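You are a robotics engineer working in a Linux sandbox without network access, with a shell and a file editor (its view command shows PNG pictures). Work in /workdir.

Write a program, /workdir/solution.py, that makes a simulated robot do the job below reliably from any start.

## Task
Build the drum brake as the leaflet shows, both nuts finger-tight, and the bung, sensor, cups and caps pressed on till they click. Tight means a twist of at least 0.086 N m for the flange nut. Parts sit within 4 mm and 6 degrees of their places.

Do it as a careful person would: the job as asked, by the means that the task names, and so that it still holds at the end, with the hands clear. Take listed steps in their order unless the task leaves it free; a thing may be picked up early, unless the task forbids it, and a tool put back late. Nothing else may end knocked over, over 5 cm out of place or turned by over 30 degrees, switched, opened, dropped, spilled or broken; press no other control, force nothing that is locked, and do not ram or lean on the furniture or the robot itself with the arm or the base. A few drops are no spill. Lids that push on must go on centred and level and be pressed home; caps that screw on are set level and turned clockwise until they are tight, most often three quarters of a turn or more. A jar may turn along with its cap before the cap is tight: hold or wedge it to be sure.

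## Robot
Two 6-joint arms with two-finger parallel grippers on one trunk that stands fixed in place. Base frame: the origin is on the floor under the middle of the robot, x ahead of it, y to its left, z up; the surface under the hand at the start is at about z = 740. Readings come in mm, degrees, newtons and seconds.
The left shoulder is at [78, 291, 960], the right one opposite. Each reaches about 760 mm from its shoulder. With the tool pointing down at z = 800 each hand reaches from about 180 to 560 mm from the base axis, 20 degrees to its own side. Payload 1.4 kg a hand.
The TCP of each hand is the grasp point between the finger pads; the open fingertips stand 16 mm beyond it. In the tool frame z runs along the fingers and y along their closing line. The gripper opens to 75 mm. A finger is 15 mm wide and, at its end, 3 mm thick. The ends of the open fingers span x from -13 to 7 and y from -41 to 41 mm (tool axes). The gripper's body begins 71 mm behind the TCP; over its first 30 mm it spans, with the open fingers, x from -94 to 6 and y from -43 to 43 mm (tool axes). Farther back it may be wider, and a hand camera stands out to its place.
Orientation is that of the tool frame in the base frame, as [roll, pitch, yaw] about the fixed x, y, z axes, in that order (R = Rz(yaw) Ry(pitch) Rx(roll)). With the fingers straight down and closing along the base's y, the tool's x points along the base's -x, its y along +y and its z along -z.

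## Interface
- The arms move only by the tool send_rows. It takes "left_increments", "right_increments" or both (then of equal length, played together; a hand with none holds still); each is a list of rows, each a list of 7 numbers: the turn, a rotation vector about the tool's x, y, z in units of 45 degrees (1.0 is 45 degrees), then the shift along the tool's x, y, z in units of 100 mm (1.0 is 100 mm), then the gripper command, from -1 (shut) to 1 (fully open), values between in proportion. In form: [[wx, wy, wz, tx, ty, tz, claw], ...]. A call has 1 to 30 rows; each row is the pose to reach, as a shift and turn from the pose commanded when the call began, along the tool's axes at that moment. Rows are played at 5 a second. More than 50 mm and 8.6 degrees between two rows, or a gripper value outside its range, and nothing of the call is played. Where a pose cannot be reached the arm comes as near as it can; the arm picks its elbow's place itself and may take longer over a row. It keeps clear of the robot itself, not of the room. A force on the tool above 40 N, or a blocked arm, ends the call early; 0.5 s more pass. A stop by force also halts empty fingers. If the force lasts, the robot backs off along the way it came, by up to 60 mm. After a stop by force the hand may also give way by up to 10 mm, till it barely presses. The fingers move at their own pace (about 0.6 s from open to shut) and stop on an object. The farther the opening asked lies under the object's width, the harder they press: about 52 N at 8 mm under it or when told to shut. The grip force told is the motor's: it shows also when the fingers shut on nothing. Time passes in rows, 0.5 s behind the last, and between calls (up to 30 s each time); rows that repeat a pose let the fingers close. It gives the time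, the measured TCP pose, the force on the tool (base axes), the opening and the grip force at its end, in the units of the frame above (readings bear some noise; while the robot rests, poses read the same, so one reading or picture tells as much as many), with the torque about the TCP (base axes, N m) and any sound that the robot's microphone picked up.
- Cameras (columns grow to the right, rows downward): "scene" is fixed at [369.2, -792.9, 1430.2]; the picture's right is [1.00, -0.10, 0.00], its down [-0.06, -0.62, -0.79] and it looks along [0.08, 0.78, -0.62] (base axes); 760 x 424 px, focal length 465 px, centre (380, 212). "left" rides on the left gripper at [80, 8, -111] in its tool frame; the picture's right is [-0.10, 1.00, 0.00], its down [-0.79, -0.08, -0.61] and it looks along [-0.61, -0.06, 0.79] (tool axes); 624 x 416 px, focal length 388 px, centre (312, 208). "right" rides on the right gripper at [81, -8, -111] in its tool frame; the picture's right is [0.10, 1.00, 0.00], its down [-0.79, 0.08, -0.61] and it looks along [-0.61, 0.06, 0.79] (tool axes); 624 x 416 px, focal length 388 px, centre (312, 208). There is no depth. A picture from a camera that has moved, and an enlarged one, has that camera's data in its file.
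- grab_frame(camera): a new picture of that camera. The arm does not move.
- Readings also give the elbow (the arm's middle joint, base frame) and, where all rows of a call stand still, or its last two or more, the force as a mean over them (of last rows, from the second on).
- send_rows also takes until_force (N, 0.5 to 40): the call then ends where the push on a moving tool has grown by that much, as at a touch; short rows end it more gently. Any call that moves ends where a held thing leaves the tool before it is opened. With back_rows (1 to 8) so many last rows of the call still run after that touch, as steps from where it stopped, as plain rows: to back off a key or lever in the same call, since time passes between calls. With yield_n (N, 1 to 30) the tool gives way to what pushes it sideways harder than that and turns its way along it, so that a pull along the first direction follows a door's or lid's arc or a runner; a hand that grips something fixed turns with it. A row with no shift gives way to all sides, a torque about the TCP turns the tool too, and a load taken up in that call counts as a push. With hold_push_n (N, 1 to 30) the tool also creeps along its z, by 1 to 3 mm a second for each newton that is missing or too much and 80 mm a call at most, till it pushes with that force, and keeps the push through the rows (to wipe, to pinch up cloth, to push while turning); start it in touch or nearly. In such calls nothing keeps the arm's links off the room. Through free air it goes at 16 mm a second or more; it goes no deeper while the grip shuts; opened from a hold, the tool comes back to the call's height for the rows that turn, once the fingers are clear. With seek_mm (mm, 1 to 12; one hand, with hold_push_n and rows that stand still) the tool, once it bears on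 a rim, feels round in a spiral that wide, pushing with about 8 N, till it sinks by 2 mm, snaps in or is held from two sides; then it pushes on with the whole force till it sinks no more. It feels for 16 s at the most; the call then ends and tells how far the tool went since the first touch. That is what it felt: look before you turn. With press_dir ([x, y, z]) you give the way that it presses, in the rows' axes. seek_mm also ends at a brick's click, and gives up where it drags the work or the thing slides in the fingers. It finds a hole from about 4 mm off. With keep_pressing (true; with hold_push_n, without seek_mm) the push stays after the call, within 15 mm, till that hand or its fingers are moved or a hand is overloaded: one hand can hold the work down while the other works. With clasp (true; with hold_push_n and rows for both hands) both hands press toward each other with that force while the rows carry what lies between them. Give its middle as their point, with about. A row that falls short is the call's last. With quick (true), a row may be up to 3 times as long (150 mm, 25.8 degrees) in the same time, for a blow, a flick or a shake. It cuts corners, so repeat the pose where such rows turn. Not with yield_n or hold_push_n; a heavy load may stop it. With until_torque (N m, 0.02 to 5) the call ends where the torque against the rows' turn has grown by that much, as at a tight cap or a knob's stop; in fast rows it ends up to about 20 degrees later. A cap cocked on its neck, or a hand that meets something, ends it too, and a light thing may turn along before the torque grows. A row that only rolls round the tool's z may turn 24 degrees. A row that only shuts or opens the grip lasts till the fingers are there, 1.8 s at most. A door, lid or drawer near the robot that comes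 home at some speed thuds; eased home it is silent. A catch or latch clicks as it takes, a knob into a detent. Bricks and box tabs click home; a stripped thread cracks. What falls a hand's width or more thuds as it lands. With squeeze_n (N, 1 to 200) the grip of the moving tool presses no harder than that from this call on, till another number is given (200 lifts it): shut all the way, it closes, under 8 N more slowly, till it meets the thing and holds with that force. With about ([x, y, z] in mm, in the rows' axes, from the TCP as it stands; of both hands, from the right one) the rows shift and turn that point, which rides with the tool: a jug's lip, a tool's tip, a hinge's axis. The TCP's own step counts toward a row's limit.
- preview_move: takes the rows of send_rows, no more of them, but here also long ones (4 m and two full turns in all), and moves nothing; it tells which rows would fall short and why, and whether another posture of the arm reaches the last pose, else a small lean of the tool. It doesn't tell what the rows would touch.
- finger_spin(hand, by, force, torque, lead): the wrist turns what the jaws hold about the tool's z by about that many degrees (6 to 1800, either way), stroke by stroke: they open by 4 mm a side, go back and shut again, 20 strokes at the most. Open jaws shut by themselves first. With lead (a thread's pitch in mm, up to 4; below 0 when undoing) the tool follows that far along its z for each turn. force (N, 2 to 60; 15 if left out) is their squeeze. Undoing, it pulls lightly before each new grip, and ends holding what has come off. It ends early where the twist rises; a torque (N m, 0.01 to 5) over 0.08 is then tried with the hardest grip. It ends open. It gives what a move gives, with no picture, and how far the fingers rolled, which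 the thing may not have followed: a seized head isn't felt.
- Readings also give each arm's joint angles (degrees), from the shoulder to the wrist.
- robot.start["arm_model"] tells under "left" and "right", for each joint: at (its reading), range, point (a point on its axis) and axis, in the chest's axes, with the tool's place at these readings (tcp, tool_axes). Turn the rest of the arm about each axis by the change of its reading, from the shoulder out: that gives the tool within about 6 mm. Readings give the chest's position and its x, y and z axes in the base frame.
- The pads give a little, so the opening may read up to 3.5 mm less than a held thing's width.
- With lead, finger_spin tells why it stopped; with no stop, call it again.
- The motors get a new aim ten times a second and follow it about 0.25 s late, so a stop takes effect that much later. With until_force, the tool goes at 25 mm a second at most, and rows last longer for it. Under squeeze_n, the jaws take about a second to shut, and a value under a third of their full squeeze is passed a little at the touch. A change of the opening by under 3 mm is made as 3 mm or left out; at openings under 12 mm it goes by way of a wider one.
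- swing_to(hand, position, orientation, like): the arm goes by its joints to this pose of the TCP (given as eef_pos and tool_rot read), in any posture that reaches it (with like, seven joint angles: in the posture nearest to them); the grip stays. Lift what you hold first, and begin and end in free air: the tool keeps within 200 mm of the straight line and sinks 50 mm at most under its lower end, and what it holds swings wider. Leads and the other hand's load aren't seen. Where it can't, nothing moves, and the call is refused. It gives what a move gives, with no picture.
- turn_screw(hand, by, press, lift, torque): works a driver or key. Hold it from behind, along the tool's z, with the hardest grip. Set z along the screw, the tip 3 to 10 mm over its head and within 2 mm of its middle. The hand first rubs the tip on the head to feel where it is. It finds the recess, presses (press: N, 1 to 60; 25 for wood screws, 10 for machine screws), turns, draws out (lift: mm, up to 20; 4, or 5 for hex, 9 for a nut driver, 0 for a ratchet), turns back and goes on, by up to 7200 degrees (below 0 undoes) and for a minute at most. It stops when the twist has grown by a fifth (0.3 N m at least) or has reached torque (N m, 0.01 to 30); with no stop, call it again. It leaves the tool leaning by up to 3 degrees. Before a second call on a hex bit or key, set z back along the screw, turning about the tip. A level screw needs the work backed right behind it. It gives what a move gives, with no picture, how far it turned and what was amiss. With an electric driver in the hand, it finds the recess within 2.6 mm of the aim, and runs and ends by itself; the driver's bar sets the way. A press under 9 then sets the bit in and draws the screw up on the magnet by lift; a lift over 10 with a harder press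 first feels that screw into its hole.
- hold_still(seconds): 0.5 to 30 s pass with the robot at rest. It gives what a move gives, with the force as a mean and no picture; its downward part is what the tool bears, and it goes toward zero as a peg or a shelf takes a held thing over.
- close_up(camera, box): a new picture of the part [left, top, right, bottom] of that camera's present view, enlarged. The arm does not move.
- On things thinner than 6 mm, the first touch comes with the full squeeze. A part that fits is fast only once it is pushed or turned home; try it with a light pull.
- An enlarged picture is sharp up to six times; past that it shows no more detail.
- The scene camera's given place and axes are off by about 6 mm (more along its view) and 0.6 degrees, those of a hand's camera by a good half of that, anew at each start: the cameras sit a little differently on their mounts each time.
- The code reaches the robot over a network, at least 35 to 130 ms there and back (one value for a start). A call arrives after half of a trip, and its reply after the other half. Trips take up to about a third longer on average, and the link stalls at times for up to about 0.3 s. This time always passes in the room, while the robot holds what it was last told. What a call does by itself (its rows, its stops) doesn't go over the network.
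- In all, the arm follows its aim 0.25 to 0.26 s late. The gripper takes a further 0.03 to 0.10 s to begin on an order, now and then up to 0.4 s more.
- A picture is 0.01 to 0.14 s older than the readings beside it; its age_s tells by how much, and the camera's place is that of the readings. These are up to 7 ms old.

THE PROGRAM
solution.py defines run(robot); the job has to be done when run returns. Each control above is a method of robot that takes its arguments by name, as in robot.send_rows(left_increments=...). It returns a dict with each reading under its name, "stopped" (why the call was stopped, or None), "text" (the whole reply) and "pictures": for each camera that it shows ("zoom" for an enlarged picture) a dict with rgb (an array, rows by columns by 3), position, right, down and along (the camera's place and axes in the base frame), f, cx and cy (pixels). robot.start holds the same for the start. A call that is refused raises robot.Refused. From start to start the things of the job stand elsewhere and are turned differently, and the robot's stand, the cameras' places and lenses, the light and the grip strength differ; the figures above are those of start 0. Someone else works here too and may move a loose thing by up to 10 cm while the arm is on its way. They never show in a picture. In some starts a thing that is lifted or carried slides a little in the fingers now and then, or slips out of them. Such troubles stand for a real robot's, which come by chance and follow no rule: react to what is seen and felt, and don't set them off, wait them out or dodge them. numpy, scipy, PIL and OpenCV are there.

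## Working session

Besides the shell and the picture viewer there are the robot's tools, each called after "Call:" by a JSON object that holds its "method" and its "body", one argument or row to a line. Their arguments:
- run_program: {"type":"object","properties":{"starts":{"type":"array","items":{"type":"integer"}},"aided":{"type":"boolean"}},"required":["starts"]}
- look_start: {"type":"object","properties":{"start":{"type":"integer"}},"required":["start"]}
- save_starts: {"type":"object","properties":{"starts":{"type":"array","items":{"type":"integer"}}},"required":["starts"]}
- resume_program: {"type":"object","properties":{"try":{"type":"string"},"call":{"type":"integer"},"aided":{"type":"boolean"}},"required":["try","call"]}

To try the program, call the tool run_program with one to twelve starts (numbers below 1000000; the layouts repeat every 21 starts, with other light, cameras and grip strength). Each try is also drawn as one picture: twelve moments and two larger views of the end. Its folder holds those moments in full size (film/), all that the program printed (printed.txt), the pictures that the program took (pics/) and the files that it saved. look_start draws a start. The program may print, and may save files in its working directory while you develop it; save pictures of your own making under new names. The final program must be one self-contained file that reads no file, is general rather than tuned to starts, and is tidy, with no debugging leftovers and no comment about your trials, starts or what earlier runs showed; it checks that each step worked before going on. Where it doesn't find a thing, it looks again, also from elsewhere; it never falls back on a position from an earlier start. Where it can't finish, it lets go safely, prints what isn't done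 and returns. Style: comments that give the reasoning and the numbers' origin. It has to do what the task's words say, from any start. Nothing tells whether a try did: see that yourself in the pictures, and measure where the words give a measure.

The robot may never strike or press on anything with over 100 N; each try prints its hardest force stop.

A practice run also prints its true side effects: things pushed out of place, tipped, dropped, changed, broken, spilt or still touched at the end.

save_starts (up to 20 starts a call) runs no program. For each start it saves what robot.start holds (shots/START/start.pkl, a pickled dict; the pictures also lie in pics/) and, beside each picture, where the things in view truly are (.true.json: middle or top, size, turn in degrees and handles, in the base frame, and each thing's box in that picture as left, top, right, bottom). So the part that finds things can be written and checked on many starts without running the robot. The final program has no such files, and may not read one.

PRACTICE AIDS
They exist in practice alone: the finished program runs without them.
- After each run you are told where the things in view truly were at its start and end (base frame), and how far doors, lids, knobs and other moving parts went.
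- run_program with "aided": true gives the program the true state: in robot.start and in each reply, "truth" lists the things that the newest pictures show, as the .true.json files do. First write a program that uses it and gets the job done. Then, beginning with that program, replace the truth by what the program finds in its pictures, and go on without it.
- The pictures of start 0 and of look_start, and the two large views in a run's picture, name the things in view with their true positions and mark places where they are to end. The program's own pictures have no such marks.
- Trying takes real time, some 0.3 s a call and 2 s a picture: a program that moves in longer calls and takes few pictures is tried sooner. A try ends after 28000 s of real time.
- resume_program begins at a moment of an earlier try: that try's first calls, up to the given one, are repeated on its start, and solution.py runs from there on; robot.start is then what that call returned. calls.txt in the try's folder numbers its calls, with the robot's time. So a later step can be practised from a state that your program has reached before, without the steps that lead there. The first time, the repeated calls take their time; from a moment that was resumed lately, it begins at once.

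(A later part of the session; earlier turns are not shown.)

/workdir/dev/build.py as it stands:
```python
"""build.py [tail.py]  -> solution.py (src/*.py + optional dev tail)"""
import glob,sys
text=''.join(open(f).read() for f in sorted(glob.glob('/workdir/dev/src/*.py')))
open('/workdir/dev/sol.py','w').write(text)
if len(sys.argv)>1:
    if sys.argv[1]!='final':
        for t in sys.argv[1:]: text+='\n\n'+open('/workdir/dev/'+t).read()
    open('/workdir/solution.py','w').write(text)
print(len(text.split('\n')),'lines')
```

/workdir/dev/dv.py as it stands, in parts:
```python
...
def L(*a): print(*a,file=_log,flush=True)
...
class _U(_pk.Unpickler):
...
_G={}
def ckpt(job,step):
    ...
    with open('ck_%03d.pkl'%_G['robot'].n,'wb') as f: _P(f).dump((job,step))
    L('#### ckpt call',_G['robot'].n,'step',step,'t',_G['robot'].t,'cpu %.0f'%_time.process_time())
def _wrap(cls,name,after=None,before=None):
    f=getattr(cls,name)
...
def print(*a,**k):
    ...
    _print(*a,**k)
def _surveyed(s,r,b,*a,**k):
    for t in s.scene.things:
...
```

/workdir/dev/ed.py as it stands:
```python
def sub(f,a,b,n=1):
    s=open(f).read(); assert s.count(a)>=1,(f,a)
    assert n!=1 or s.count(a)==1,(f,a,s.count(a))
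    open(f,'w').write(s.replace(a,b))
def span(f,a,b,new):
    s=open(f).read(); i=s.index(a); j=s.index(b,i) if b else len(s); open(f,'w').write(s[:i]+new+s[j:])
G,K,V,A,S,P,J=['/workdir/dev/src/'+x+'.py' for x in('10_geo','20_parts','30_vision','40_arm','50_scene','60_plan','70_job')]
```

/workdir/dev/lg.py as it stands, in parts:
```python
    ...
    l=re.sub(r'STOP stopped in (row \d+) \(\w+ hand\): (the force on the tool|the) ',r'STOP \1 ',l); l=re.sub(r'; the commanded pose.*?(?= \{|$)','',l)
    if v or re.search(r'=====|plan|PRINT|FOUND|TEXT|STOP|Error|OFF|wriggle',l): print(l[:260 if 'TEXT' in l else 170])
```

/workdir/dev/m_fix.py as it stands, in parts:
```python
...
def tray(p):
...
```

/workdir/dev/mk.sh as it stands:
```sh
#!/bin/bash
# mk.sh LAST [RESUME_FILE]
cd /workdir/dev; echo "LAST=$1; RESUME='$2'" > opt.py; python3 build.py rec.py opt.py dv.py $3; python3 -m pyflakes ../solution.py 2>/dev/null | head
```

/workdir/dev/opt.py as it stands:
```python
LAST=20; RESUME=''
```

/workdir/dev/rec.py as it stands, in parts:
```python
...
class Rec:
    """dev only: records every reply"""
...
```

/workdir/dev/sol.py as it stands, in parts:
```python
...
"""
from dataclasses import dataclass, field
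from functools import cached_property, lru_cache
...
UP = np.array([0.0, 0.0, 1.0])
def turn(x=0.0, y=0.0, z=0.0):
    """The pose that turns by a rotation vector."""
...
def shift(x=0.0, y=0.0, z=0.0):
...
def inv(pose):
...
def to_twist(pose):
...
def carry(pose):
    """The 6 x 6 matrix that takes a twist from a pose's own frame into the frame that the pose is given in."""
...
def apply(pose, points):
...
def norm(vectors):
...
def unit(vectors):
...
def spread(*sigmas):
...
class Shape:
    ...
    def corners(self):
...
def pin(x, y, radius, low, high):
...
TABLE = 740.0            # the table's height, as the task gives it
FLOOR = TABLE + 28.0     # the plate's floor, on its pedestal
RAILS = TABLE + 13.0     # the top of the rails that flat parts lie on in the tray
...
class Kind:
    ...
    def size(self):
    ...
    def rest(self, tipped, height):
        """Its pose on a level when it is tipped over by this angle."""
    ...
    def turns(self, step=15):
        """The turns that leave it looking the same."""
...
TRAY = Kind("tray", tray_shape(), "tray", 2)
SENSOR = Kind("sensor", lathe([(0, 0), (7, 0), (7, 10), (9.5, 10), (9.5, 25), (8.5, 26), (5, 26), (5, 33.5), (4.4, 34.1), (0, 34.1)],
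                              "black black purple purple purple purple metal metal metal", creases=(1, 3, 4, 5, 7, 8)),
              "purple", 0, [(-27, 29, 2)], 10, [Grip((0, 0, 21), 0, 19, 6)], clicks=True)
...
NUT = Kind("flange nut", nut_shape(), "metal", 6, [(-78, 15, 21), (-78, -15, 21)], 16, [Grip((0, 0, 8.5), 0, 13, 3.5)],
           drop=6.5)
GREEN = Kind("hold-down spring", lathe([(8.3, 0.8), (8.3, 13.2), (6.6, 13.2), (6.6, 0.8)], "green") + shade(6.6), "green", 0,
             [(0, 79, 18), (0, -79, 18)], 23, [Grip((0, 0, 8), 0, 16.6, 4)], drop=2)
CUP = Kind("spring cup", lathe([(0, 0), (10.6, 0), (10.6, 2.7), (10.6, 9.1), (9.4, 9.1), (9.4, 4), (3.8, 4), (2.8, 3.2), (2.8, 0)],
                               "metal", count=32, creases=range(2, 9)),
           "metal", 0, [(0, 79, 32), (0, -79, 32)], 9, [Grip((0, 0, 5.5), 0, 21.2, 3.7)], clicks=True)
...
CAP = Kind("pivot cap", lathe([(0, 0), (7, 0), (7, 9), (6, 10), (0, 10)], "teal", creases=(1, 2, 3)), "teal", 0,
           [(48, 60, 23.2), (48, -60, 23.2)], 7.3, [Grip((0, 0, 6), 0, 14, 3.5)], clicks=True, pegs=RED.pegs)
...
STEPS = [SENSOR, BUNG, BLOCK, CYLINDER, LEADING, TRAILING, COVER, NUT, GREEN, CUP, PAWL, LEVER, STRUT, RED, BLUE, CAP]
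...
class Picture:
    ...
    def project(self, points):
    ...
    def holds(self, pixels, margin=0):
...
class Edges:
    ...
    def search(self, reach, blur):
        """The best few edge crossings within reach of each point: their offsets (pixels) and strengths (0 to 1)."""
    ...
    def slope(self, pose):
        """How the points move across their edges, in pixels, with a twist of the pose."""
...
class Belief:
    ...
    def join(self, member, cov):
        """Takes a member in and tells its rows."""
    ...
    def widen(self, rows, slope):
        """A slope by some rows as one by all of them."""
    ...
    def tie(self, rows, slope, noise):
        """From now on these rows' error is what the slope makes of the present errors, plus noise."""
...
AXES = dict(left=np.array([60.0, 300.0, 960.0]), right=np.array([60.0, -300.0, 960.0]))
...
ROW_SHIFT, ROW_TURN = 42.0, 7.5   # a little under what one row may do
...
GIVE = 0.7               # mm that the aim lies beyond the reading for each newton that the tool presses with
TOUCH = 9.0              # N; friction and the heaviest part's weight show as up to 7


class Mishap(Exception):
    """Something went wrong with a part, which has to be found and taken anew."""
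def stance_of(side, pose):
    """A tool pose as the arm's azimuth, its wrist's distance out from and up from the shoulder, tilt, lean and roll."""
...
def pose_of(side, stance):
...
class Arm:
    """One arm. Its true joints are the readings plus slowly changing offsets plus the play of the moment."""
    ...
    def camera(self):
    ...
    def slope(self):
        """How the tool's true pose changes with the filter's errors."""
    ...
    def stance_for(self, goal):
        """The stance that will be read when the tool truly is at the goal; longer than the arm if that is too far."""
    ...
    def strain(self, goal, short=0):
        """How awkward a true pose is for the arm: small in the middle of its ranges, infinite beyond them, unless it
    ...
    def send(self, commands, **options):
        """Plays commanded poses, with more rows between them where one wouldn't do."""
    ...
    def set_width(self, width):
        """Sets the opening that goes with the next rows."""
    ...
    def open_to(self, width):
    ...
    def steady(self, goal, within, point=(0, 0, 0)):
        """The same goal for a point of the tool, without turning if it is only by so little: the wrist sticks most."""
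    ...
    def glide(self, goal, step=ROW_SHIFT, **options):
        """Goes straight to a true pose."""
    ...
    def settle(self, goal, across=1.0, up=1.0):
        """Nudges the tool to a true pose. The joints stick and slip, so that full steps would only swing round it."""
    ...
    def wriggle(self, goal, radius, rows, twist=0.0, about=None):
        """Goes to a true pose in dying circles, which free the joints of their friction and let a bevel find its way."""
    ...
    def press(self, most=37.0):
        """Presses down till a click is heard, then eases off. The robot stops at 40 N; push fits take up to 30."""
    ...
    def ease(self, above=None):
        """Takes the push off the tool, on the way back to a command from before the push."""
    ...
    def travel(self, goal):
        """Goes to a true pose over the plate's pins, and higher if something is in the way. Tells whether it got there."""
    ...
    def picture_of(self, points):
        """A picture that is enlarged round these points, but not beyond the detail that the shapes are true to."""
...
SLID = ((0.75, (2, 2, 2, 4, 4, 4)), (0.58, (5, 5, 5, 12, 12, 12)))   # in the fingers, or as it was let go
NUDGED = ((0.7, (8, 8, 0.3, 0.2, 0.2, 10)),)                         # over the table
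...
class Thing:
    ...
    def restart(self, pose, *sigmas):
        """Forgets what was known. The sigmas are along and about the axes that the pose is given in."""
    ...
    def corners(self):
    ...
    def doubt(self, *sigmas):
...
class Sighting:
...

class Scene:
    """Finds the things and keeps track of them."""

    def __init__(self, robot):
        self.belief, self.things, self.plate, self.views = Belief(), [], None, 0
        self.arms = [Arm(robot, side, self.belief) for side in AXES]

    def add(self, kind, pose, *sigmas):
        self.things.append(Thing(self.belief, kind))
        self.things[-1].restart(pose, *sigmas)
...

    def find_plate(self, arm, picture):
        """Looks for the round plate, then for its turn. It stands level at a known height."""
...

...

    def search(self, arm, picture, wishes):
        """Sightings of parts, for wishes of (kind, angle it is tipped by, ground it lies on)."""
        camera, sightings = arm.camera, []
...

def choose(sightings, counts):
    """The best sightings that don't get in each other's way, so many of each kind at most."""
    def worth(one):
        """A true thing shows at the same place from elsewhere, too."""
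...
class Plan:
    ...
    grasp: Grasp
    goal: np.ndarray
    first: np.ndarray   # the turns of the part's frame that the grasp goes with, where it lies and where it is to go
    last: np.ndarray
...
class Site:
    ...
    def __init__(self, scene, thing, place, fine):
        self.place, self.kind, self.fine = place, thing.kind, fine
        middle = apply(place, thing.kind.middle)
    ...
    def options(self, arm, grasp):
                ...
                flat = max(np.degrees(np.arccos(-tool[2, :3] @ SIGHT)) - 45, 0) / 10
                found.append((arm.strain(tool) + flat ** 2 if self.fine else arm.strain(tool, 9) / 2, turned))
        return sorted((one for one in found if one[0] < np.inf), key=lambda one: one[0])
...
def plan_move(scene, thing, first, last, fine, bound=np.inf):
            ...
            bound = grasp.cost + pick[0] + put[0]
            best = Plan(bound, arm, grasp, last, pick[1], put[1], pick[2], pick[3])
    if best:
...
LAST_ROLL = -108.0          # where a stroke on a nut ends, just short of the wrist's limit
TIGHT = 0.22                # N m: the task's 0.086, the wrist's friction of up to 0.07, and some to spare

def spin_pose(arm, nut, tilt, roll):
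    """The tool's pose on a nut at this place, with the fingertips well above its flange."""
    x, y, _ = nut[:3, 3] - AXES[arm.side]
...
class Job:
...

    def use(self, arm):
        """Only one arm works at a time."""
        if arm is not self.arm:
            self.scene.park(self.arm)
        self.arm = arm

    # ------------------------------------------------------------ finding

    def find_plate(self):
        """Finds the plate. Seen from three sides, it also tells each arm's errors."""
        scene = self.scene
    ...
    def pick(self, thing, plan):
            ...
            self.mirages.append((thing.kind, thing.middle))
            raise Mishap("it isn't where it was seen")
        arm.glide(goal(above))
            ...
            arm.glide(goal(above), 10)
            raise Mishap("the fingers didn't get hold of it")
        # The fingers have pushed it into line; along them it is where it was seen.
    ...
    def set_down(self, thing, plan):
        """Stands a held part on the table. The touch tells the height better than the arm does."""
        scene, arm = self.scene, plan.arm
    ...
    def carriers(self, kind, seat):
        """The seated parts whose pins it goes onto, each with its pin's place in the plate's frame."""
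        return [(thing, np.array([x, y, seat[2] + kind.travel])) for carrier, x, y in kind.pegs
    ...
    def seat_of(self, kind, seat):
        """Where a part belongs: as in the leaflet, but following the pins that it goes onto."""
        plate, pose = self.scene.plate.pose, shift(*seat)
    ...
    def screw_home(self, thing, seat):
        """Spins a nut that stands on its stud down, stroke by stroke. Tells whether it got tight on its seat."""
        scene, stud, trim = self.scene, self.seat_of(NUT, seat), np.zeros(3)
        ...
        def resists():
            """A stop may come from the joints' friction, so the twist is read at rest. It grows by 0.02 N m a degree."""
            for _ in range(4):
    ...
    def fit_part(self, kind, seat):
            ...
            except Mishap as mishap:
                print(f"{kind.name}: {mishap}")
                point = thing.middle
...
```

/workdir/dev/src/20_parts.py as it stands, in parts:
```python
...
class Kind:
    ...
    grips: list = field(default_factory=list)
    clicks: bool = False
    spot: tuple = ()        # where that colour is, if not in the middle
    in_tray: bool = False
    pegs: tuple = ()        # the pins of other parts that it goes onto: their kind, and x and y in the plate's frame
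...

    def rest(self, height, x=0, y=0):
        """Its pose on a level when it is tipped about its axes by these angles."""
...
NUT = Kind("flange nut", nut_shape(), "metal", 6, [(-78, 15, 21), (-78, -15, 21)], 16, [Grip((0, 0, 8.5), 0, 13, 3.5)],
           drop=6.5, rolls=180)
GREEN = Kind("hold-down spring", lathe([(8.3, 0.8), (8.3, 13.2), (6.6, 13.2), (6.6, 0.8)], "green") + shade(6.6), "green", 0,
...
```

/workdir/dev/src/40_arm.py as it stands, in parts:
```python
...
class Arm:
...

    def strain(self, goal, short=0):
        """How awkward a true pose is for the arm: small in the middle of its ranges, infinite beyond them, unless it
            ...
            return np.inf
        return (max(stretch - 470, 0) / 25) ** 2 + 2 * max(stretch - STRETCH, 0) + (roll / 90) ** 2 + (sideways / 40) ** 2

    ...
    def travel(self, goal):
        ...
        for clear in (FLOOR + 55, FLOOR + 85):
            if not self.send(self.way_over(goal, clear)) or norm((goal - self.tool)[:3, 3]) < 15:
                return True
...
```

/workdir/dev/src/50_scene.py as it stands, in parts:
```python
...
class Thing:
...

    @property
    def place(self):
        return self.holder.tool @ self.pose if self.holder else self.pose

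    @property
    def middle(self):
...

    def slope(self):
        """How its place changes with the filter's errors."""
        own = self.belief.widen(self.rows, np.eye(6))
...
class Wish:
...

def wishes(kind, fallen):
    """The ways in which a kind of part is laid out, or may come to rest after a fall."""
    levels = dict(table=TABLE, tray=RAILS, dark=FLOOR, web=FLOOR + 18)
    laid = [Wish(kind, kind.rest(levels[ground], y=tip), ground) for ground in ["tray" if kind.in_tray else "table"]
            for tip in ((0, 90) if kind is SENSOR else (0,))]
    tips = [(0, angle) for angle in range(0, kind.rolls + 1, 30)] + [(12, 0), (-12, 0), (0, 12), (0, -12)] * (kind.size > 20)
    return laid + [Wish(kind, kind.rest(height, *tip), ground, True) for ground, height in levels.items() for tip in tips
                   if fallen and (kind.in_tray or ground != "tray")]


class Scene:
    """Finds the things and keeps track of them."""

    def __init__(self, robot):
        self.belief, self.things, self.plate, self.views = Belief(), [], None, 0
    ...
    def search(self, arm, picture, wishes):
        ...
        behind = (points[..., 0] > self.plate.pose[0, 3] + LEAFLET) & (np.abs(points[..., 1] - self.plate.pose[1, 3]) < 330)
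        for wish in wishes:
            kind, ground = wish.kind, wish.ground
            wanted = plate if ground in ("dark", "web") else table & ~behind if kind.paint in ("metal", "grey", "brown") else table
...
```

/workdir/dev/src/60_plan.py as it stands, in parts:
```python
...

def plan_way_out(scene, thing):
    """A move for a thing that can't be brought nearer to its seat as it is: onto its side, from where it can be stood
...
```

```bash
cd /workdir/dev; cat > src/55_find.py <<'EOF'


# ---------------------------------------------------------------- searching

SEEN = 0.5    # the least quality of a true fit from close by
SURE = 0.68   # no false sighting scores this high
# Points on the table to look at, as x and the distance from the middle line. The pictures overlap by a part's size.
NEAR_VIEWS = ((380, 40), (320, 250), (335, 400), (430, 250), (515, 250), (600, 250))
FAR_VIEWS = ((470, 430), (600, 430), (690, 250), (330, 100), (340, 500), (690, 430), (650, 0))
COUNTS = {kind: len(kind.seats) or 1 for kind in STEPS + [TRAY]}


def missing(found):
    """The kinds of which there are more than these things or sightings."""
    return [kind for kind, count in COUNTS.items() if sum(one.kind is kind for one in found) < count]


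def choose(sightings, things=()):
    """The best sightings that get in the way neither of each other nor of known things, as far as their kinds are missing."""
    def worth(one):
        """A true thing shows at the same place from elsewhere, too."""
        again = [other.score for other in sightings
                 if other.kind is one.kind and other.view != one.view and norm(other.middle - one.middle) < 12]
        return one.score + 0.15 * max(again, default=0)

    def rivals(one, other):
        """Parts are laid out apart, but one that has fallen may lie on another."""
        alike, apart = one.kind.paint == other.kind.paint, norm(other.middle - one.middle)
        if TRAY in (one.kind, other.kind) or not alike and (one.rough or one.kind.in_tray != other.kind.in_tray):
            return False
        return apart < (50 if alike and min(one.kind.size, other.kind.size) > 60 else 12 if other.view == one.view else 20)

    chosen = [Sighting(thing.kind, thing.pose, 1, -1) for thing in things if thing.kind in COUNTS]
    for one in sorted(sightings, key=worth, reverse=True):
        if one.score > 0.35 and one.kind in missing(chosen) and not any(rivals(one, other) for other in chosen):
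            chosen.append(one)
    return [one for one in chosen if one.view >= 0]


class Finder:
    """Takes the hand cameras round to find things."""

    def __init__(self, scene):
        self.scene = scene
        self.mirages = []   # the kinds and places of things that weren't there on a closer look
        self.clues = {}     # by kind, where one went missing and whether it may have fallen

    def views(self, points):
        middle = self.scene.plate.pose[1, 3] / 2
        return [(arm, np.array([x, middle + np.copysign(y, AXES[arm.side][1]), TABLE]))
                for arm in self.scene.arms[::-1] for x, y in points]

    def nearest(self, point):
        """The arm for a look at a point; rather the one that is at work."""
        return min(self.scene.arms, key=lambda arm: norm((point - AXES[arm.side])[:2]) - 60 * (arm is self.scene.arm))

    def face(self, arm, *view):
        """Brings an arm's camera to a viewpoint, if it can."""
        goal = self.scene.viewpoint(arm, *view)
        if goal is None:
            return False
        self.scene.use(arm)
        return arm.travel(goal)

    def find_plate(self):
        """Finds the plate, which stands ahead of the robot. Seen from three sides, it also tells each arm's errors."""
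        scene, ahead = self.scene, [(520, 20), (460, 200), (460, -160), (620, 20), (420, 20)]
        for x, y in ahead:
            arm = scene.arms[y < 0]
            if not scene.plate and self.face(arm, np.array([x, y, FLOOR]), 330, 0, 0, 0, 0.17):
                picture = arm.picture()
                scene.find_plate(arm, picture)
        if not scene.plate:
            raise Mishap("the backing plate is nowhere to be seen")
        scene.measure(scene.arm, picture, scene.plate)
        views = [(arm, distance, tilt, side * sideways, side * roll) for arm, side in zip(scene.arms, (1, -1))
                 for distance, tilt, sideways, roll in ((330, 0, 0, 0), (270, -10, 0, 50), (270, 15, 15, -40))]
        for arm, *view in views[1:]:
            if self.face(arm, scene.plate.pose[:3, 3], *view, 0.17):
                scene.look(arm, [scene.plate])

    def sight(self, arm, point, kinds, fallen=False):
        """Sightings of these kinds round a point. What is small and faint is looked for in enlarged pictures."""
        scene = self.scene
        if not kinds or not self.face(arm, point, 290):
            return []
        picture = arm.picture()
        scene.measure(arm, picture, scene.plate)
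        found = scene.search(arm, picture, [kind for kind in kinds if kind not in (NUT, CUP)], fallen)
        faint = [kind for kind in kinds if kind in (NUT, GREEN, CUP)]
        for box in ([0, 0, 330, 220], [294, 0, 624, 220]) if faint else ():
            found += scene.search(arm, arm.picture(box), faint, fallen)
        for one in found:
            one.score -= 0.2 * sum(kind is one.kind and norm(middle - one.middle) < 15 for kind, middle in self.mirages)
        if fallen:   # only a closer look tells which way up it lies
            found = [close for one in choose(found, scene.things) for close in
                     scene.search(arm, arm.picture_of(apply(one.place, one.kind.shape.corners)), [one.kind], True, one.middle)]
        return found

    def take(self, one):
        return self.scene.add(one.kind, one.place, *((4, 4, 4, 8, 8, 8) if one.rough else (4, 4, 0.3, 0.2, 0.2, 3)))

    def survey(self):
        """Looks the table over till all is surely found, and takes the likeliest sightings for true."""
        sightings = []
        for view in self.views(NEAR_VIEWS):
            sightings += self.sight(*view, missing([one for one in choose(sightings) if one.score > SURE]))
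        for one in choose(sightings):
            self.take(one)

    def confirm(self, thing):
        """Measures a thing from two sides, and gives it up unless it fits."""
        arm = self.nearest(thing.middle)
        qualities = [self.scene.look(arm, [self.scene.plate, thing], thing.corners, SLID)
                     for sideways in (-15, 15) if self.face(arm, thing.middle, 250, 10, sideways)]
        if qualities and np.mean(qualities) > SEEN:
            return True
        self.mirages.append((thing.kind, thing.middle))
        self.scene.things.remove(thing)
        return False

    def lose(self, thing, fallen):
        """Gives up where a thing was believed to be. If it lay in the tray, it may have gone with the tray."""
        self.clues[thing.kind] = thing.middle, fallen
        with_tray = thing.kind.in_tray and not fallen
        self.scene.things = [one for one in self.scene.things if one is not thing and not
                             (with_tray and not one.seat and (one.kind.in_tray or one.kind is TRAY))]

    def look_for(self, kind):
        """Searches round the point where a part went missing, then all over the table. Tells whether it found one."""
        scene = self.scene
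        point, fell = self.clues.pop(kind, (np.array([400, 0, TABLE]), False))
        arm, point = self.nearest(point), np.r_[point[:2], TABLE]
        near = [(arm, point + step * unit((point - AXES[arm.side]) * (1, 1, 0))) for step in (-20, -85, 45)]
        far = sorted(self.views(NEAR_VIEWS + FAR_VIEWS), key=lambda view: (view[0] is not arm, norm(view[1] - point)))
        for views, fallen in product((near, far), sorted({fell, True})):
            for view in views:
                found = choose(self.sight(*view, [kind] if fallen else missing(scene.things), fallen), scene.things)
                if kind in [thing.kind for thing in map(self.take, found) if self.confirm(thing)]:
                    return True
        return False
EOF
cat > src/70_job.py <<'EOF'


# ---------------------------------------------------------------- the job

ATTEMPTS = 14        # at one step; a part that has fallen on its head needs five of them
PITCH = 1.25         # of the M8 studs
LAST_ROLL = -108.0   # where a stroke on a nut ends, just short of the wrist's limit
TIGHT = 0.22         # N m: the task's 0.086, the wrist's friction of up to 0.07, and some to spare


def spin_pose(arm, nut, tilt, roll):
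    """The tool's pose on a nut at this place, with the fingertips well above its flange."""
    x, y, _ = nut[:3, 3] - AXES[arm.side]
    return (shift(*nut[:3, 3] + 9 * UP) @ turn(z=np.degrees(np.arctan2(y, x))) @ turn(y=-tilt) @ turn(z=roll)
            @ turn(y=180) @ shift(z=-14))


def strokes_for(arms, stud):
    """The arm, its tilt and its strokes' span for a nut on this stud.

    Strokes by a multiple of 60 degrees meet the flats again. The wrist stands 44 mm beside the tool's axis, so that long
    ones take more reach. The pads put up with a lean of a few degrees."""
    for tilt, span, arm in product(range(16), (180, 120, 60), arms):
        if (tilt <= 2 or span == 60) and all(arm.strain(spin_pose(arm, stud, tilt, LAST_ROLL + roll)) < np.inf
                                             for roll in range(0, span + 1, 15)):
            return arm, tilt, span
    raise Mishap("its stud is out of reach")


class Job:
    """Moves the parts and builds the brake."""

    def __init__(self, robot):
        self.scene = Scene(robot)
        self.finder = Finder(self.scene)
        self.plan = None   # the latest one

    # ------------------------------------------------------------ taking and leaving

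    def go(self, arm, goal):
        self.scene.use(arm)
        if not arm.travel(goal):
            self.scene.failures.append(goal)
            raise Mishap("the hand didn't get there")

    def pick(self, thing, plan):
        """Takes a part and lifts it, unless it lies so far from where it was believed that the plan no longer holds."""
        scene, arm, grasp, self.plan = self.scene, plan.arm, plan.grasp, plan

        def goal(lift, out=1):
            return shift(*plan.way_in * out + lift * UP) @ thing.pose @ plan.first @ grasp.tool

        def give_up(reason):
            scene.failures.append(goal(0, 0))
            thing.pose, thing.holder, arm.load = thing.place, None, None
            arm.open_to(plan.openings[0])
            for lift in (3, above):
                arm.glide(goal(lift), 10)
            self.finder.lose(thing, True)
            raise Mishap(reason)

        arm.set_width(plan.openings[0])
        above = thing.corners[:, 2].max() + 6 - apply(goal(0), FINGER_SIDE)[:, 2].min()
        self.go(arm, goal(above + 12) @ shift(z=-22))   # back along the tool, so that a tilted camera has it in view
        if scene.look(arm, [thing], thing.corners, NUDGED) < SEEN:
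            self.finder.mirages.append((thing.kind, thing.middle))
            self.finder.lose(thing, False)
            raise Mishap("it isn't where it was seen")
        if norm(thing.corners - apply(plan.start, thing.kind.shape.corners)).max() > 12:
            return False
        arm.glide(goal(above))
        scene.look(arm, [thing], thing.corners)
        arm.settle(goal(above), 3, 4)
        for out in (1, 0) if plan.way_in.any() else (0,):
            if arm.glide(arm.steady(goal(0.5, out), 1), 5, until_force=TOUCH) and norm((goal(0, out) - arm.tool)[:3, 3]) > 2.5:
                give_up("something is in the fingers' way")
        arm.settle(goal(0, 0), 2, 0.9)
        arm.open_to(0)
        if not -4.5 < arm.width - grasp.grip.width < 2:
            give_up("the fingers didn't get hold of it")
        # The fingers have pushed it into line; along them it is where it was seen.
        point, start, plan.start = grasp.grip.point, arm.tool, thing.pose
        held = apply(inv(start) @ thing.pose @ plan.first, point) * (1, 0, 1)
        thing.restart(shift(*held - apply(inv(grasp.tool), point)) @ inv(grasp.tool), 1, 0.3, 1, 0.7, 1, 0.7)
        thing.holder, arm.load, arm.gripped = arm, thing, arm.width
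        for lift, step in ((2, 10), (40, 20)) if plan.way_out.any() else ((40, 20),):
            if arm.glide(shift(*plan.way_out + lift * UP) @ start, step, until_force=PULL) and norm(arm.force) > TOUCH:
                thing.pose = thing.pose @ inv(plan.first)
                give_up("it is stuck")
        scene.look(arm, [thing], thing.corners, SLID)
        return True

    def release(self, thing, plan, fall):
        arm, place = plan.arm, thing.place
        self.scene.belief.tie(thing.rows, thing.slope(), spread(0.5, 0.5, 0.7, 1, 1, 0.5))
        thing.pose, thing.holder, arm.load = shift(z=-fall) @ place @ inv(plan.last), None, None
        thing.belief.tie(thing.rows, thing.belief.widen(thing.rows, carry(plan.last)), np.zeros((6, 6)))
        arm.open_to(plan.openings[1])
        arm.glide(shift(z=45) @ arm.tool, 15)

    def set_down(self, thing, plan):
        """Stands a held part on the table. The touch tells the height better than the arm does."""
        scene, arm = self.scene, plan.arm

        def goal(lift):
            return shift(z=lift) @ plan.goal @ plan.last @ inv(thing.pose)

        self.go(arm, goal(20))
        scene.look(arm, [scene.plate, thing], None, SLID)
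        arm.glide(goal(6), 8)
        arm.glide(arm.steady(goal(-10), 1), 4, until_force=6)
        self.release(thing, plan, 0)
        thing.restart(levelled(thing.pose, plan.goal), 3, 3, 0.3, 0.2, 0.2, 3)
        scene.look(arm, [thing], thing.corners)

    # ------------------------------------------------------------ fitting

    def carriers(self, kind, seat):
        """The seated parts whose pins it goes onto, each with its pin's place in the plate's frame."""
        return [(thing, np.array([x, y, seat[2] + kind.travel])) for carrier, x, y in kind.pegs
                for thing in self.scene.things if thing.kind is carrier and norm(np.subtract((x, y), seat[:2])) < kind.size]

    def seat_of(self, kind, seat):
        """Where a part belongs: as in the leaflet, but following the pins that it goes onto."""
        plate, pose = self.scene.plate.pose, shift(*seat)
        pins = [(pin, apply(inv(plate) @ thing.pose, pin - thing.seat)) for thing, pin in self.carriers(kind, seat)]
        if pins:
            drawn, found = (np.array(points) * (1, 1, 0) for points in zip(*pins))
            lines = [complex(*(points[-1] - points[0])[:2]) for points in (drawn, found)]
            yaw = np.angle(lines[1] * lines[0].conjugate(), deg=True)
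            pose = shift(*found.mean(0)) @ turn(z=yaw) @ shift(*-drawn.mean(0)) @ pose
        return plate @ pose

    def sits(self, thing, seat, height=3.2):
        """Whether all of a part is within the task's 4 mm of its seat, and no higher than this. A small one's axis tells."""
        kind, off = thing.kind, inv(self.seat_of(thing.kind, seat)) @ thing.pose
        points = kind.shape.corners if kind.size > 20 else np.outer((0, 2), kind.middle)
        misses = [apply(off @ turned, points) - points for turned in kind.turns(360)]
        return any(norm(miss[:, :2]).max() < 4 and np.abs(miss[:, 2]).max() < height for miss in misses)

    def push_home(self, thing):
        """Presses on a part's top with the shut fingers. Tells whether it clicked."""
        scene, arm = self.scene, self.scene.arm
        rot = shift(*-arm.tool[:3, 3]) @ arm.tool
        tip = min(apply(rot, FINGER_SIDE), key=lambda point: point[2])

        def goal(lift):
            return shift(*apply(thing.pose, (0, 0, 2 * thing.kind.middle[2])) - tip + lift * UP) @ rot

        arm.open_to(18 if thing.kind is CUP else 0)   # a cup's rim is pressed on both sides of the pin
        arm.glide(goal(8))
        scene.look(arm, [scene.plate, thing], thing.corners)
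        arm.glide(goal(-2), 3)
        clicked = arm.press()
        arm.glide(goal(30), 15)
        return clicked

    def screw_home(self, thing, seat):
        """Spins a nut that stands on its stud down, stroke by stroke. Tells whether it got tight on its seat."""
        scene, trim = self.scene, np.zeros(3)
        arm, tilt, span = strokes_for(scene.arms, self.seat_of(NUT, seat))

        def height():
            return (thing.pose - self.seat_of(NUT, seat))[2, 3]

        def goal(roll, lift=0.0):
            return spin_pose(arm, shift(z=max(height(), 0) + lift) @ self.seat_of(NUT, seat), tilt, roll)

        def rolled():
            return stance_of(arm.side, arm.tool @ inv(arm.bend))[5]

        def roll_to(last, step, **options):
            rolls = np.linspace(rolled(), last, int(np.ceil(abs(last - rolled()) / step)) + 1)[1:]
            return arm.send([shift(*trim) @ pose_of(arm.side, arm.stance_for(goal(roll))) for roll in (*rolls, last)],
                            quick=step > ROW_TURN, **options)

        def resists():
            """A stop may come from the joints' friction, so the twist is read at rest. It grows by 0.02 N m a degree."""
            for _ in range(4):
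                if rolled() > LAST_ROLL - 2:
                    arm.send([arm.command @ turn(z=4)] * 3)
                if arm.twist > TIGHT:
                    return True
            return False

        first = LAST_ROLL + span
        arm.set_width(23)
        self.go(arm, goal(first, 20))
        scene.look(arm, [scene.plate, thing], thing.corners)
        arm.glide(goal(first), 5, until_force=TOUCH)
        trim += (arm.command - arm.reading)[:3, 3]
        for stroke in range(1, 10 * 360 // span):   # it takes six turns
            trim += np.clip(0.5 * (goal(first) - arm.tool)[:3, 3], -1.5, 1.5)
            arm.open_to(0)
            near = height() < 1 + PITCH * span / 360
            tight = near and stroke > 1 and arm.twist > TIGHT / 2 and resists()
            for _ in range(12):
                if tight or rolled() < LAST_ROLL + 10 or not roll_to(LAST_ROLL, 7 if near else 15, until_torque=0.13):
                    break
                tight = resists()
            arm.open_to(23)
            turned = first - rolled()
            thing.pose = shift(z=-min(PITCH * turned / 360, max(height(), 0))) @ thing.pose @ turn(z=-turned)
            thing.doubt(0.05, 0.05, 0.2, 0.05, 0.05, 10)
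            if not tight:
                roll_to(first, 15)
            if near or tight or stroke * span % 360 == 0:
                scene.look(arm, [scene.plate, thing], thing.corners)
            if tight:
                break
        arm.glide(shift(z=30) @ arm.tool, 10)
        return tight and height() < 2.5

    def put(self, thing, plan, seat):
        """Lowers a held part onto its seat by eye, presses it home if it is to click, and lets it go."""
        scene, arm, kind = self.scene, plan.arm, thing.kind
        carriers = list(dict.fromkeys(thing for thing, _ in self.carriers(kind, seat)))
        around = Site(scene, thing, plan.goal, True).points

        def goal(lift):
            tool = shift(z=lift) @ self.seat_of(kind, seat) @ plan.last @ inv(thing.pose)
            return arm.steady(tool, np.degrees(0.4 / kind.size), thing.pose[:3, 3])

        def look():
            points = np.r_[thing.corners, apply(self.seat_of(kind, seat) @ plan.last, kind.shape.corners)]
            return scene.look(arm, [scene.plate, *carriers, thing], points, SLID)

        def height():
            return (thing.place - self.seat_of(kind, seat))[2, 3]

        def aside():
            return norm((thing.place - self.seat_of(kind, seat))[:2, 3])

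        for carrier in carriers:   # they have some play
            carrier.doubt(0.3, 0.3, 0.05, 0.05, 0.05, 0.3)
        self.go(arm, goal(kind.travel + 16))
        arm.sounds = ""
        scene.look(arm, [scene.plate, *carriers, thing], None, SLID)
        for attempt in range(6):
            arm.glide(goal(kind.travel + 4), 8)
            width, last = plan.grasp.grip.width, goal(kind.drop)
            if look() < 0.3 or arm.strain(last, 8) == np.inf or clearance(last, around, width, width + 2) < -1:
                raise Mishap("it has slid too far in the fingers")
            arm.wriggle(goal(kind.travel - 5), 1 + 0.3 * attempt, 9)
            look()
            if height() < kind.travel - 2 or kind.clicks and aside() < 0.9:
                break
            arm.glide(goal(kind.travel + 14), 8)
        else:
            scene.failures.append(goal(kind.drop))
            raise Mishap("it doesn't go onto its seat")
        if not kind.clicks or height() > 6:
            arm.glide(goal(kind.drop + 2), 6, until_force=12)
            for _ in range(4):
                arm.wriggle(goal(kind.drop - 2), 0.8, 6, 0.5, thing.middle)
                look()
                if aside() < 1.5 and (kind.clicks or height() < kind.drop + 3):
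                    break
        thing.fast = kind.clicks and arm.press(28)
        arm.ease()
        look()
        self.release(thing, plan, 0 if kind is NUT or kind.clicks else height())
        if (scene.look(arm, [scene.plate, thing], thing.corners, SLID) < 0.55 or not self.sits(thing, seat, kind.drop + 3.2)) and not thing.fast:
            if not self.finder.confirm(thing):
                self.finder.lose(thing, True)
                raise Mishap("it didn't stay on its seat")
        elif kind.clicks and not thing.fast:
            thing.fast = self.push_home(thing)

    # ------------------------------------------------------------ step by step

    def loose(self, kind):
        return [thing for thing in self.scene.things if thing.kind is kind and not thing.seat]

    def empty_hand(self):
        """Puts down what is still held after a mishap, or takes note that it has fallen."""
        for thing in [thing for thing in self.scene.things if thing.holder]:
            if thing.holder.load:
                self.set_down(thing, plan_retreat(self.scene, thing, self.plan))
            else:
                self.finder.lose(thing, True)

    def advance(self, kind, seat):
        """Makes the next move that brings a part of this kind nearer to this seat. Tells whether there was any."""
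        scene, goal = self.scene, shift(z=kind.drop) @ self.seat_of(kind, seat)
        plans = [(plan_step(scene, thing, goal), thing) for thing in self.loose(kind)]
        # What has fallen on the plate may be in the way, so it goes first.
        plan, thing = min([one for one in plans if one[0]], default=(None, None),
                          key=lambda one: (not scene.on_plate(one[1].middle), one[0].cost))
        if not plan and plans:
            plan, thing = plan_way_out(scene, plans[0][1])
        if plan and self.pick(thing, plan):
            if plan.goal is goal:
                self.put(thing, plan, seat)
            else:
                self.set_down(thing, plan)
        return bool(plan)

    def fit(self, kind, seat):
        """Brings a part of this kind to this seat, whatever happens on the way. Tells whether it worked."""
        for _ in range(ATTEMPTS):
            try:
                self.empty_hand()
                for lost in list(self.finder.clues) or [kind] * (not self.loose(kind)):
                    self.finder.look_for(lost)
                for thing in self.loose(kind):
                    if kind is NUT and self.sits(thing, seat, kind.drop + 2.5):
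                        thing.fast = self.screw_home(thing, seat)
                    if thing.fast or kind is not NUT and not kind.clicks and self.sits(thing, seat):
                        thing.seat = seat
                        return True
                if not self.advance(kind, seat):
                    break
            except Mishap as mishap:
                print(f"{kind.name}: {mishap}")
        return False

    def open_steps(self):
        done = [(thing.kind, thing.seat) for thing in self.scene.things]
        return [(kind, seat) for kind in STEPS for seat in kind.seats if (kind, seat) not in done]

    def build(self):
        """Takes the steps in their order, as far as they work."""
        self.finder.find_plate()
        self.finder.survey()
        for kind, seat in self.open_steps():
            if not self.fit(kind, seat):
                raise Mishap(f"the {kind.name} couldn't be fitted")

    def withdraw(self):
        """Leaves the hands empty and clear of the work."""
        arm = self.scene.arm
        with suppress(Mishap):
            self.empty_hand()
        with suppress(Mishap):
            if arm.load:
                arm.load = None
                arm.open_to(arm.width + 10)
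            self.scene.park(arm)


def run(robot):
    job = Job(robot)
    try:
        job.build()
    except Mishap as mishap:
        print(f"Stopped: {mishap}.")
    finally:
        job.withdraw()
    left = [kind.name for kind, _ in job.open_steps()]
    print(f"Not fitted: {', '.join(left)}." if left else "The brake is built.")
EOF
python3 - <<'EOF'
from ed import *
sub(G,"from dataclasses import","from contextlib import suppress\nfrom dataclasses import")
sub(A,"TOUCH = 9.0              # N; friction and the heaviest part's weight show as up to 7\n","TOUCH = 9.0              # N; friction and the heaviest part's weight show as up to 7\nPULL = 20.0              # N; what doesn't come along with this much is stuck\n")
span(S,"\n\ndef choose(sightings, counts):",None,"")
sub(S,"""        self.arms = [Arm(robot, side, self.belief) for side in AXES]
""","""        self.arms = [Arm(robot, side, self.belief) for side in AXES]
        self.arm = self.arms[1]   # the one at work
        self.failures = []        # poses of the tool that didn't work out
""")
sub(S,"""    def find_plate(self, arm, picture):""",'''    def use(self, arm):
        """Only one arm works at a time."""
        if arm is not self.arm:
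            self.park(self.arm)
        self.arm = arm

    def on_plate(self, point):
        return norm((point - self.plate.pose[:3, 3])[:2]) < 113 and point[2] > FLOOR

    def find_plate(self, arm, picture):''')
span(S,"def wishes(kind, fallen):","class Scene:",'''def wishes(kind, fallen):
    """The ways in which a kind of part is laid out, or may come to rest after a fall: anywhere, also on its own pin."""
    levels = dict(table=TABLE, tray=RAILS, dark=FLOOR, web=FLOOR + 18)
    laid = [Wish(kind, kind.rest(levels[ground], y=tip), ground) for ground in ["tray" if kind.in_tray else "table"]
            for tip in ((0, 90) if kind is SENSOR else (0,))]
    if not fallen:
        return laid
    tips = [(0, angle) for angle in range(0, kind.rolls + 1, 30)] + [(12, 0), (-12, 0), (0, 12), (0, -12)] * (kind.size > 20)
    return (laid + [Wish(kind, kind.rest(height, *tip), ground, True) for ground, height in levels.items() for tip in tips
                    if kind.in_tray or ground != "tray"]
            + [Wish(kind, shift(z=FLOOR + kind.seats[0][2] + lift), "web", True) for lift in (0, kind.travel / 2, kind.travel)])


''')
sub(S,'''    def search(self, arm, picture, wishes):
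        """Sightings of parts in a picture."""''','''    def search(self, arm, picture, kinds, fallen, near=None):
        """Sightings of these kinds in a picture, or only near a point."""''')
sub(S,"""        for wish in wishes:
""","""        if near is not None:
            pixels = np.dstack(np.meshgrid(*map(np.arange, picture.size)))
            close = norm(pixels - picture.project(apply(inv(camera), near))) < (kinds[0].size + 5) * picture.focal / norm(near - camera[:3, 3])
            plate, table = plate & close, table & close
        for wish in [wish for kind in kinds for wish in wishes(kind, fallen)]:
""")
sub(P,"""    goal: np.ndarray
    first""","""    start: np.ndarray
    goal: np.ndarray
    first""")
sub(P,"best = Plan(bound, arm, grasp, last, ","best = Plan(bound, arm, grasp, first, last, ")
sub(P,"self.place, self.kind, self.fine = place, thing.kind, fine","self.place, self.kind, self.fine, self.failures = place, thing.kind, fine, scene.failures")
sub(P,"""                found.append((arm.strain(tool) + flat ** 2 if self.fine else arm.strain(tool, 9) / 2, turned))""",
"""                failed = sum(norm(to_twist(inv(failure) @ tool)) < 20 for failure in self.failures)
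                found.append(((arm.strain(tool) + flat ** 2 if self.fine else arm.strain(tool, 9) / 2) + 2 * failed, turned))""")
sub(P,'''def plan_way_out(scene, thing):''','''def plan_retreat(scene, thing, plan):
    """The plan to put a held thing down again: where it came from, unless that was on the plate."""
    ways = [(place, turned) for place in (free_places(scene, thing) if scene.on_plate(apply(plan.start, thing.kind.middle)) else ())
            for _, turned in Site(scene, thing, place, False).options(plan.arm, plan.grasp)]
    goal, last = ways[0] if ways else (shift(*plan.way_out) @ plan.start, plan.first)
    return replace(plan, goal=goal, last=last, openings=(plan.grasp.opening,) * 2)


def plan_way_out(scene, thing):''')
EOF
python3 build.py; python3 -c "
import sol
print(len(sol.CAP.shape.triangles))"
```

```text
1989 lines
288
```

```bash
cd /workdir/dev; python3 - <<'EOF'
from ed import *
sub(K,"""    clicks: bool = False
""","""    clicks: bool = False
    screws: bool = False
""")
sub(K,"drop=6.5, rolls=180)","screws=True, drop=6.5, rolls=180)")
sub(K,"""    def rest(self, height""",'''    @property
    def fastens(self):
        return self.clicks or self.screws

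    def rest(self, height''')
span(A,"    def strain(self","        return (max(stretch",'''    def strain(self, goal, short=0, over=0):
        """How awkward a true pose is for the arm: small in the middle of its ranges, infinite beyond them, unless it
        may fall so far short, or turn so far into the wrist's margins."""
        stance = self.stance_for(goal)
        _, _, bend, pitch, sideways, roll = joints_of(stance)
        stretch = norm(stance[1:3])
        # The wrist pitches to 88 degrees from a line that is 14 degrees off the forearm's, and rolls to 118.
        if stretch > STRETCH + short or bend > 140 or max(abs(pitch - 14) - 82, abs(sideways) - 70, abs(roll) - 112) > over:
            return np.inf
''')
sub(J,"""            scene.failures.append(goal(0, 0))
            thing.pose, thing.holder, arm.load = thing.place, None, None
""","""            if thing.holder:
                thing.pose, thing.holder, arm.load = thing.place @ inv(plan.first), None, None
            scene.failures.append(goal(0, 0))
""")
sub(J,"""            if arm.glide(arm.steady(goal(0.5, out), 1), 5, until_force=TOUCH) and norm((goal(0, out) - arm.tool)[:3, 3]) > 2.5:
""","""            if arm.glide(arm.steady(goal(0.5, out), 1), 5, until_force=TOUCH) and arm.short_of(goal(0, out)) > 3.5:
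""")
sub(J,"""            if arm.glide(shift(*plan.way_out + lift * UP) @ start, step, until_force=PULL) and norm(arm.force) > TOUCH:
                thing.pose = thing.pose @ inv(plan.first)
""","""            raised = shift(*plan.way_out + lift * UP) @ start
            if arm.glide(raised, step, until_force=PULL) and arm.short_of(raised) > 12:
""")
sub(A,"or norm((goal - self.tool)[:3, 3]) < 15:","or self.short_of(goal) < 15:")
sub(A,"    def slope(self):\n        \"\"\"How the tool's","    def short_of(self, goal):\n        return norm((goal - self.tool)[:3, 3])\n\n    def slope(self):\n        \"\"\"How the tool's")
sub(J,"        around = Site(scene, thing, plan.goal, True).points\n","")
sub(J,"""        for carrier in carriers:   # they""",'''        def has_room():
            width, last = plan.grasp.grip.width, goal(kind.drop)
            return (arm.strain(last, 8, 5) < np.inf
                    and clearance(last, Site(scene, thing, plan.goal, True).points, width, width + 2) > -1)

        for carrier in carriers:   # they''')
sub(J,"""            width, last = plan.grasp.grip.width, goal(kind.drop)
            if look() < 0.3 or arm.strain(last, 8) == np.inf or clearance(last, around, width, width + 2) < -1:
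""","""            if look() < 0.3 or not has_room():
""")
span(J,"        self.release(thing, plan, 0 if kind is NUT","    # ------------------------------------------------------------ step by step",'''        self.release(thing, plan, 0 if kind.fastens and not thing.fast else height())
        seen = scene.look(arm, [scene.plate, thing], thing.corners, SLID) > 0.55
        if seen and kind.clicks and not thing.fast and self.sits(thing, seat, kind.travel):
            thing.fast = self.push_home(thing)
        if not (thing.fast or seen and self.sits(thing, seat, 9 if kind.screws else 3.2) or self.finder.confirm(thing)):
            self.finder.lose(thing, True)
            raise Mishap("it didn't stay on its seat")

''')
span(J,"                for lost in list(self.finder.clues)","                if not self.advance(kind, seat):",'''                if not self.loose(kind) and kind not in self.finder.clues:
                    self.finder.look_for(kind)
                for lost in list(self.finder.clues):
                    self.finder.look_for(lost)
                for thing in self.loose(kind):
                    if kind.screws and self.sits(thing, seat, 9):
                        self.screw_home(thing, seat)
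                    if thing.fast if kind.fastens else self.sits(thing, seat):
                        thing.seat = seat
                        return True
''')
sub(J,"""        return tight and height() < 2.5
""","""        thing.fast = tight and height() < 2.5
        if not thing.fast and height() < 4:   # too far down the thread to be taken off
            raise Mishap("it isn't tight yet")
""")
sub(J,"stroke by stroke. Tells whether it got tight on its seat.","stroke by stroke, till it is tight on its seat.")
sub(J,"def sits(self, thing, seat, height=3.2):","def sits(self, thing, seat, height):")
sub(J,"self.sits(thing, seat, 9 if kind.screws else 3.2)","self.sits(thing, seat, ON_THREAD if kind.screws else DOWN)")
sub(J,"self.sits(thing, seat, 9)","self.sits(thing, seat, ON_THREAD)")
sub(J,"else self.sits(thing, seat):","else self.sits(thing, seat, DOWN):")
sub(J,"PITCH = 1.25 ","DOWN = 3.2           # a seated part may seem this high; one that is caught on a pin or rim is 6 mm high or more\nON_THREAD = 9.0      # a nut that stands on its stud's thread is 6.5 mm high\nPITCH = 1.25 ")
s=open('dv.py').read()
s=s[:s.index("def _surveyed")]+'''def _took(s,t,b,one): L('FOUND',t.kind.name,t.middle,'%.0f %.0f'%(heading(t.pose),lean(t.pose)),'score %.2f'%one.score,'rough'*one.rough)
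_wrap(Finder,'take',_took)
_wrap(Finder,'confirm',lambda s,r,b,t:L('CONFIRM',t.kind.name,r,t.middle,'%.0f %.0f'%(heading(t.pose),lean(t.pose))))
_wrap(Finder,'look_for',lambda s,r,b,k:L('LOOKED for',k.name,r,'calls',_G['robot'].n-b[0],'cpu %.0f'%(_time.process_time()-b[1])),lambda s,k:(_G['robot'].n,_time.process_time()))
_wrap(Job,'push_home',lambda s,r,b,t:L('PUSH_HOME',r))
_ALL=[(k,s) for k in STEPS for s in k.seats]
class _Done(BaseException): pass
def _fitting(job,kind,seat):
    i=_ALL.index((kind,seat)); ckpt(job,i); _G['job']=job; _G['seat']=kind,seat; _G['step']=i
    if i>=LAST: raise _Done
    L('=====',i,kind.name)
def _fitted(job,ok,b,kind,seat):
    L('=====',ok,[to_twist(inv(job.scene.plate.pose@shift(*x.seat))@x.pose) for x in job.scene.things if x.seat==seat and x.kind is kind])
_wrap(Job,'fit',_fitted,_fitting)
_run=run
def run(robot):
    global Job
    robot=_G['robot']=Rec(robot)
    if RESUME:
        job,first=_U(open(RESUME,'rb')).load(); robot.n=int(RESUME.split('_')[-1][:-4])
        Finder.find_plate=Finder.survey=lambda s:None
        Job.__new__=lambda *a:job; Job.__init__=lambda *a:None
    try: _run(robot)
    except _Done: pass
    except Exception:
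        import traceback; L(traceback.format_exc()); print(traceback.format_exc()[-700:])
    L('#### end call',robot.n,'t',robot.t,'cpu %.0f'%_time.process_time(),'rss',_rss())
'''
s=s.replace("'cpu %.0f'%_time.process_time())\ndef _wrap","'cpu %.0f'%_time.process_time(),'rss',_rss())\ndef _rss():\n    import resource; return resource.getrusage(0).ru_maxrss//1000\ndef _wrap")
open('dv.py','w').write(s)
sub('lg.py',"FOUND|TEXT","FOUND|CONFIRM|LOOKED|PUSH|DROP|TEXT")
EOF
./mk.sh 20; sed -n '/def put(self/,$p' src/70_job.py | head -150; awk 'length>130{print FILENAME": "FNR": "length}' src/*.py
```

```text
2118 lines
    def put(self, thing, plan, seat):
        """Lowers a held part onto its seat by eye, presses it home if it is to click, and lets it go."""
        scene, arm, kind = self.scene, plan.arm, thing.kind
        carriers = list(dict.fromkeys(thing for thing, _ in self.carriers(kind, seat)))

        def goal(lift):
            tool = shift(z=lift) @ self.seat_of(kind, seat) @ plan.last @ inv(thing.pose)
            return arm.steady(tool, np.degrees(0.4 / kind.size), thing.pose[:3, 3])

        def look():
            points = np.r_[thing.corners, apply(self.seat_of(kind, seat) @ plan.last, kind.shape.corners)]
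            return scene.look(arm, [scene.plate, *carriers, thing], points, SLID)

        def height():
            return (thing.place - self.seat_of(kind, seat))[2, 3]

        def aside():
            return norm((thing.place - self.seat_of(kind, seat))[:2, 3])

        def has_room():
            width, last = plan.grasp.grip.width, goal(kind.drop)
            return (arm.strain(last, 8, 5) < np.inf
                    and clearance(last, Site(scene, thing, plan.goal, True).points, width, width + 2) > -1)

        for carrier in carriers:   # they have some play
            carrier.doubt(0.3, 0.3, 0.05, 0.05, 0.05, 0.3)
        self.go(arm, goal(kind.travel + 16))
        arm.sounds = ""
        scene.look(arm, [scene.plate, *carriers, thing], None, SLID)
        for attempt in range(6):
            arm.glide(goal(kind.travel + 4), 8)
            if look() < 0.3 or not has_room():
                raise Mishap("it has slid too far in the fingers")
            arm.wriggle(goal(kind.travel - 5), 1 + 0.3 * attempt, 9)
            look()
            if height() < kind.travel - 2 or kind.clicks and aside() < 0.9:
                break
            arm.glide(goal(kind.travel + 14), 8)
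        else:
            scene.failures.append(goal(kind.drop))
            raise Mishap("it doesn't go onto its seat")
        if not kind.clicks or height() > 6:
            arm.glide(goal(kind.drop + 2), 6, until_force=12)
            for _ in range(4):
                arm.wriggle(goal(kind.drop - 2), 0.8, 6, 0.5, thing.middle)
                look()
                if aside() < 1.5 and (kind.clicks or height() < kind.drop + 3):
                    break
        thing.fast = kind.clicks and arm.press(28)
        arm.ease()
        look()
        self.release(thing, plan, 0 if kind.fastens and not thing.fast else height())
        seen = scene.look(arm, [scene.plate, thing], thing.corners, SLID) > 0.55
        if seen and kind.clicks and not thing.fast and self.sits(thing, seat, kind.travel):
            thing.fast = self.push_home(thing)
        if not (thing.fast or seen and self.sits(thing, seat, ON_THREAD if kind.screws else DOWN) or self.finder.confirm(thing)):
            self.finder.lose(thing, True)
            raise Mishap("it didn't stay on its seat")

    # ------------------------------------------------------------ step by step

    def loose(self, kind):
        return [thing for thing in self.scene.things if thing.kind is kind and not thing.seat]

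    def empty_hand(self):
        """Puts down what is still held after a mishap, or takes note that it has fallen."""
        for thing in [thing for thing in self.scene.things if thing.holder]:
            if thing.holder.load:
                self.set_down(thing, plan_retreat(self.scene, thing, self.plan))
            else:
                self.finder.lose(thing, True)

    def advance(self, kind, seat):
        """Makes the next move that brings a part of this kind nearer to this seat. Tells whether there was any."""
        scene, goal = self.scene, shift(z=kind.drop) @ self.seat_of(kind, seat)
        plans = [(plan_step(scene, thing, goal), thing) for thing in self.loose(kind)]
        # What has fallen on the plate may be in the way, so it goes first.
        plan, thing = min([one for one in plans if one[0]], default=(None, None),
                          key=lambda one: (not scene.on_plate(one[1].middle), one[0].cost))
        if not plan and plans:
            plan, thing = plan_way_out(scene, plans[0][1])
        if plan and self.pick(thing, plan):
            if plan.goal is goal:
                self.put(thing, plan, seat)
            else:
                self.set_down(thing, plan)
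        return bool(plan)

    def fit(self, kind, seat):
        """Brings a part of this kind to this seat, whatever happens on the way. Tells whether it worked."""
        for _ in range(ATTEMPTS):
            try:
                self.empty_hand()
                if not self.loose(kind) and kind not in self.finder.clues:
                    self.finder.look_for(kind)
                for lost in list(self.finder.clues):
                    self.finder.look_for(lost)
                for thing in self.loose(kind):
                    if kind.screws and self.sits(thing, seat, ON_THREAD):
                        self.screw_home(thing, seat)
                    if thing.fast if kind.fastens else self.sits(thing, seat, DOWN):
                        thing.seat = seat
                        return True
                if not self.advance(kind, seat):
                    break
            except Mishap as mishap:
                print(f"{kind.name}: {mishap}")
        return False

    def open_steps(self):
        done = [(thing.kind, thing.seat) for thing in self.scene.things]
        return [(kind, seat) for kind in STEPS for seat in kind.seats if (kind, seat) not in done]

    def build(self):
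        """Takes the steps in their order, as far as they work."""
        self.finder.find_plate()
        self.finder.survey()
        for kind, seat in self.open_steps():
            if not self.fit(kind, seat):
                raise Mishap(f"the {kind.name} couldn't be fitted")

    def withdraw(self):
        """Leaves the hands empty and clear of the work."""
        arm = self.scene.arm
        with suppress(Mishap):
            self.empty_hand()
        with suppress(Mishap):
            if arm.load:
                arm.load = None
                arm.open_to(arm.width + 10)
            self.scene.park(arm)


def run(robot):
    job = Job(robot)
    try:
        job.build()
    except Mishap as mishap:
        print(f"Stopped: {mishap}.")
    finally:
        job.withdraw()
    left = [kind.name for kind, _ in job.open_steps()]
    print(f"Not fitted: {', '.join(left)}." if left else "The brake is built.")
src/20_parts.py: 165: 133
src/20_parts.py: 185: 133
src/20_parts.py: 202: 131
src/40_arm.py: 204: 131
src/40_arm.py: 287: 132
src/50_scene.py: 144: 132
src/50_scene.py: 207: 143
src/50_scene.py: 211: 131
src/60_plan.py: 63: 132
src/60_plan.py: 203: 132
src/60_plan.py: 224: 141
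```

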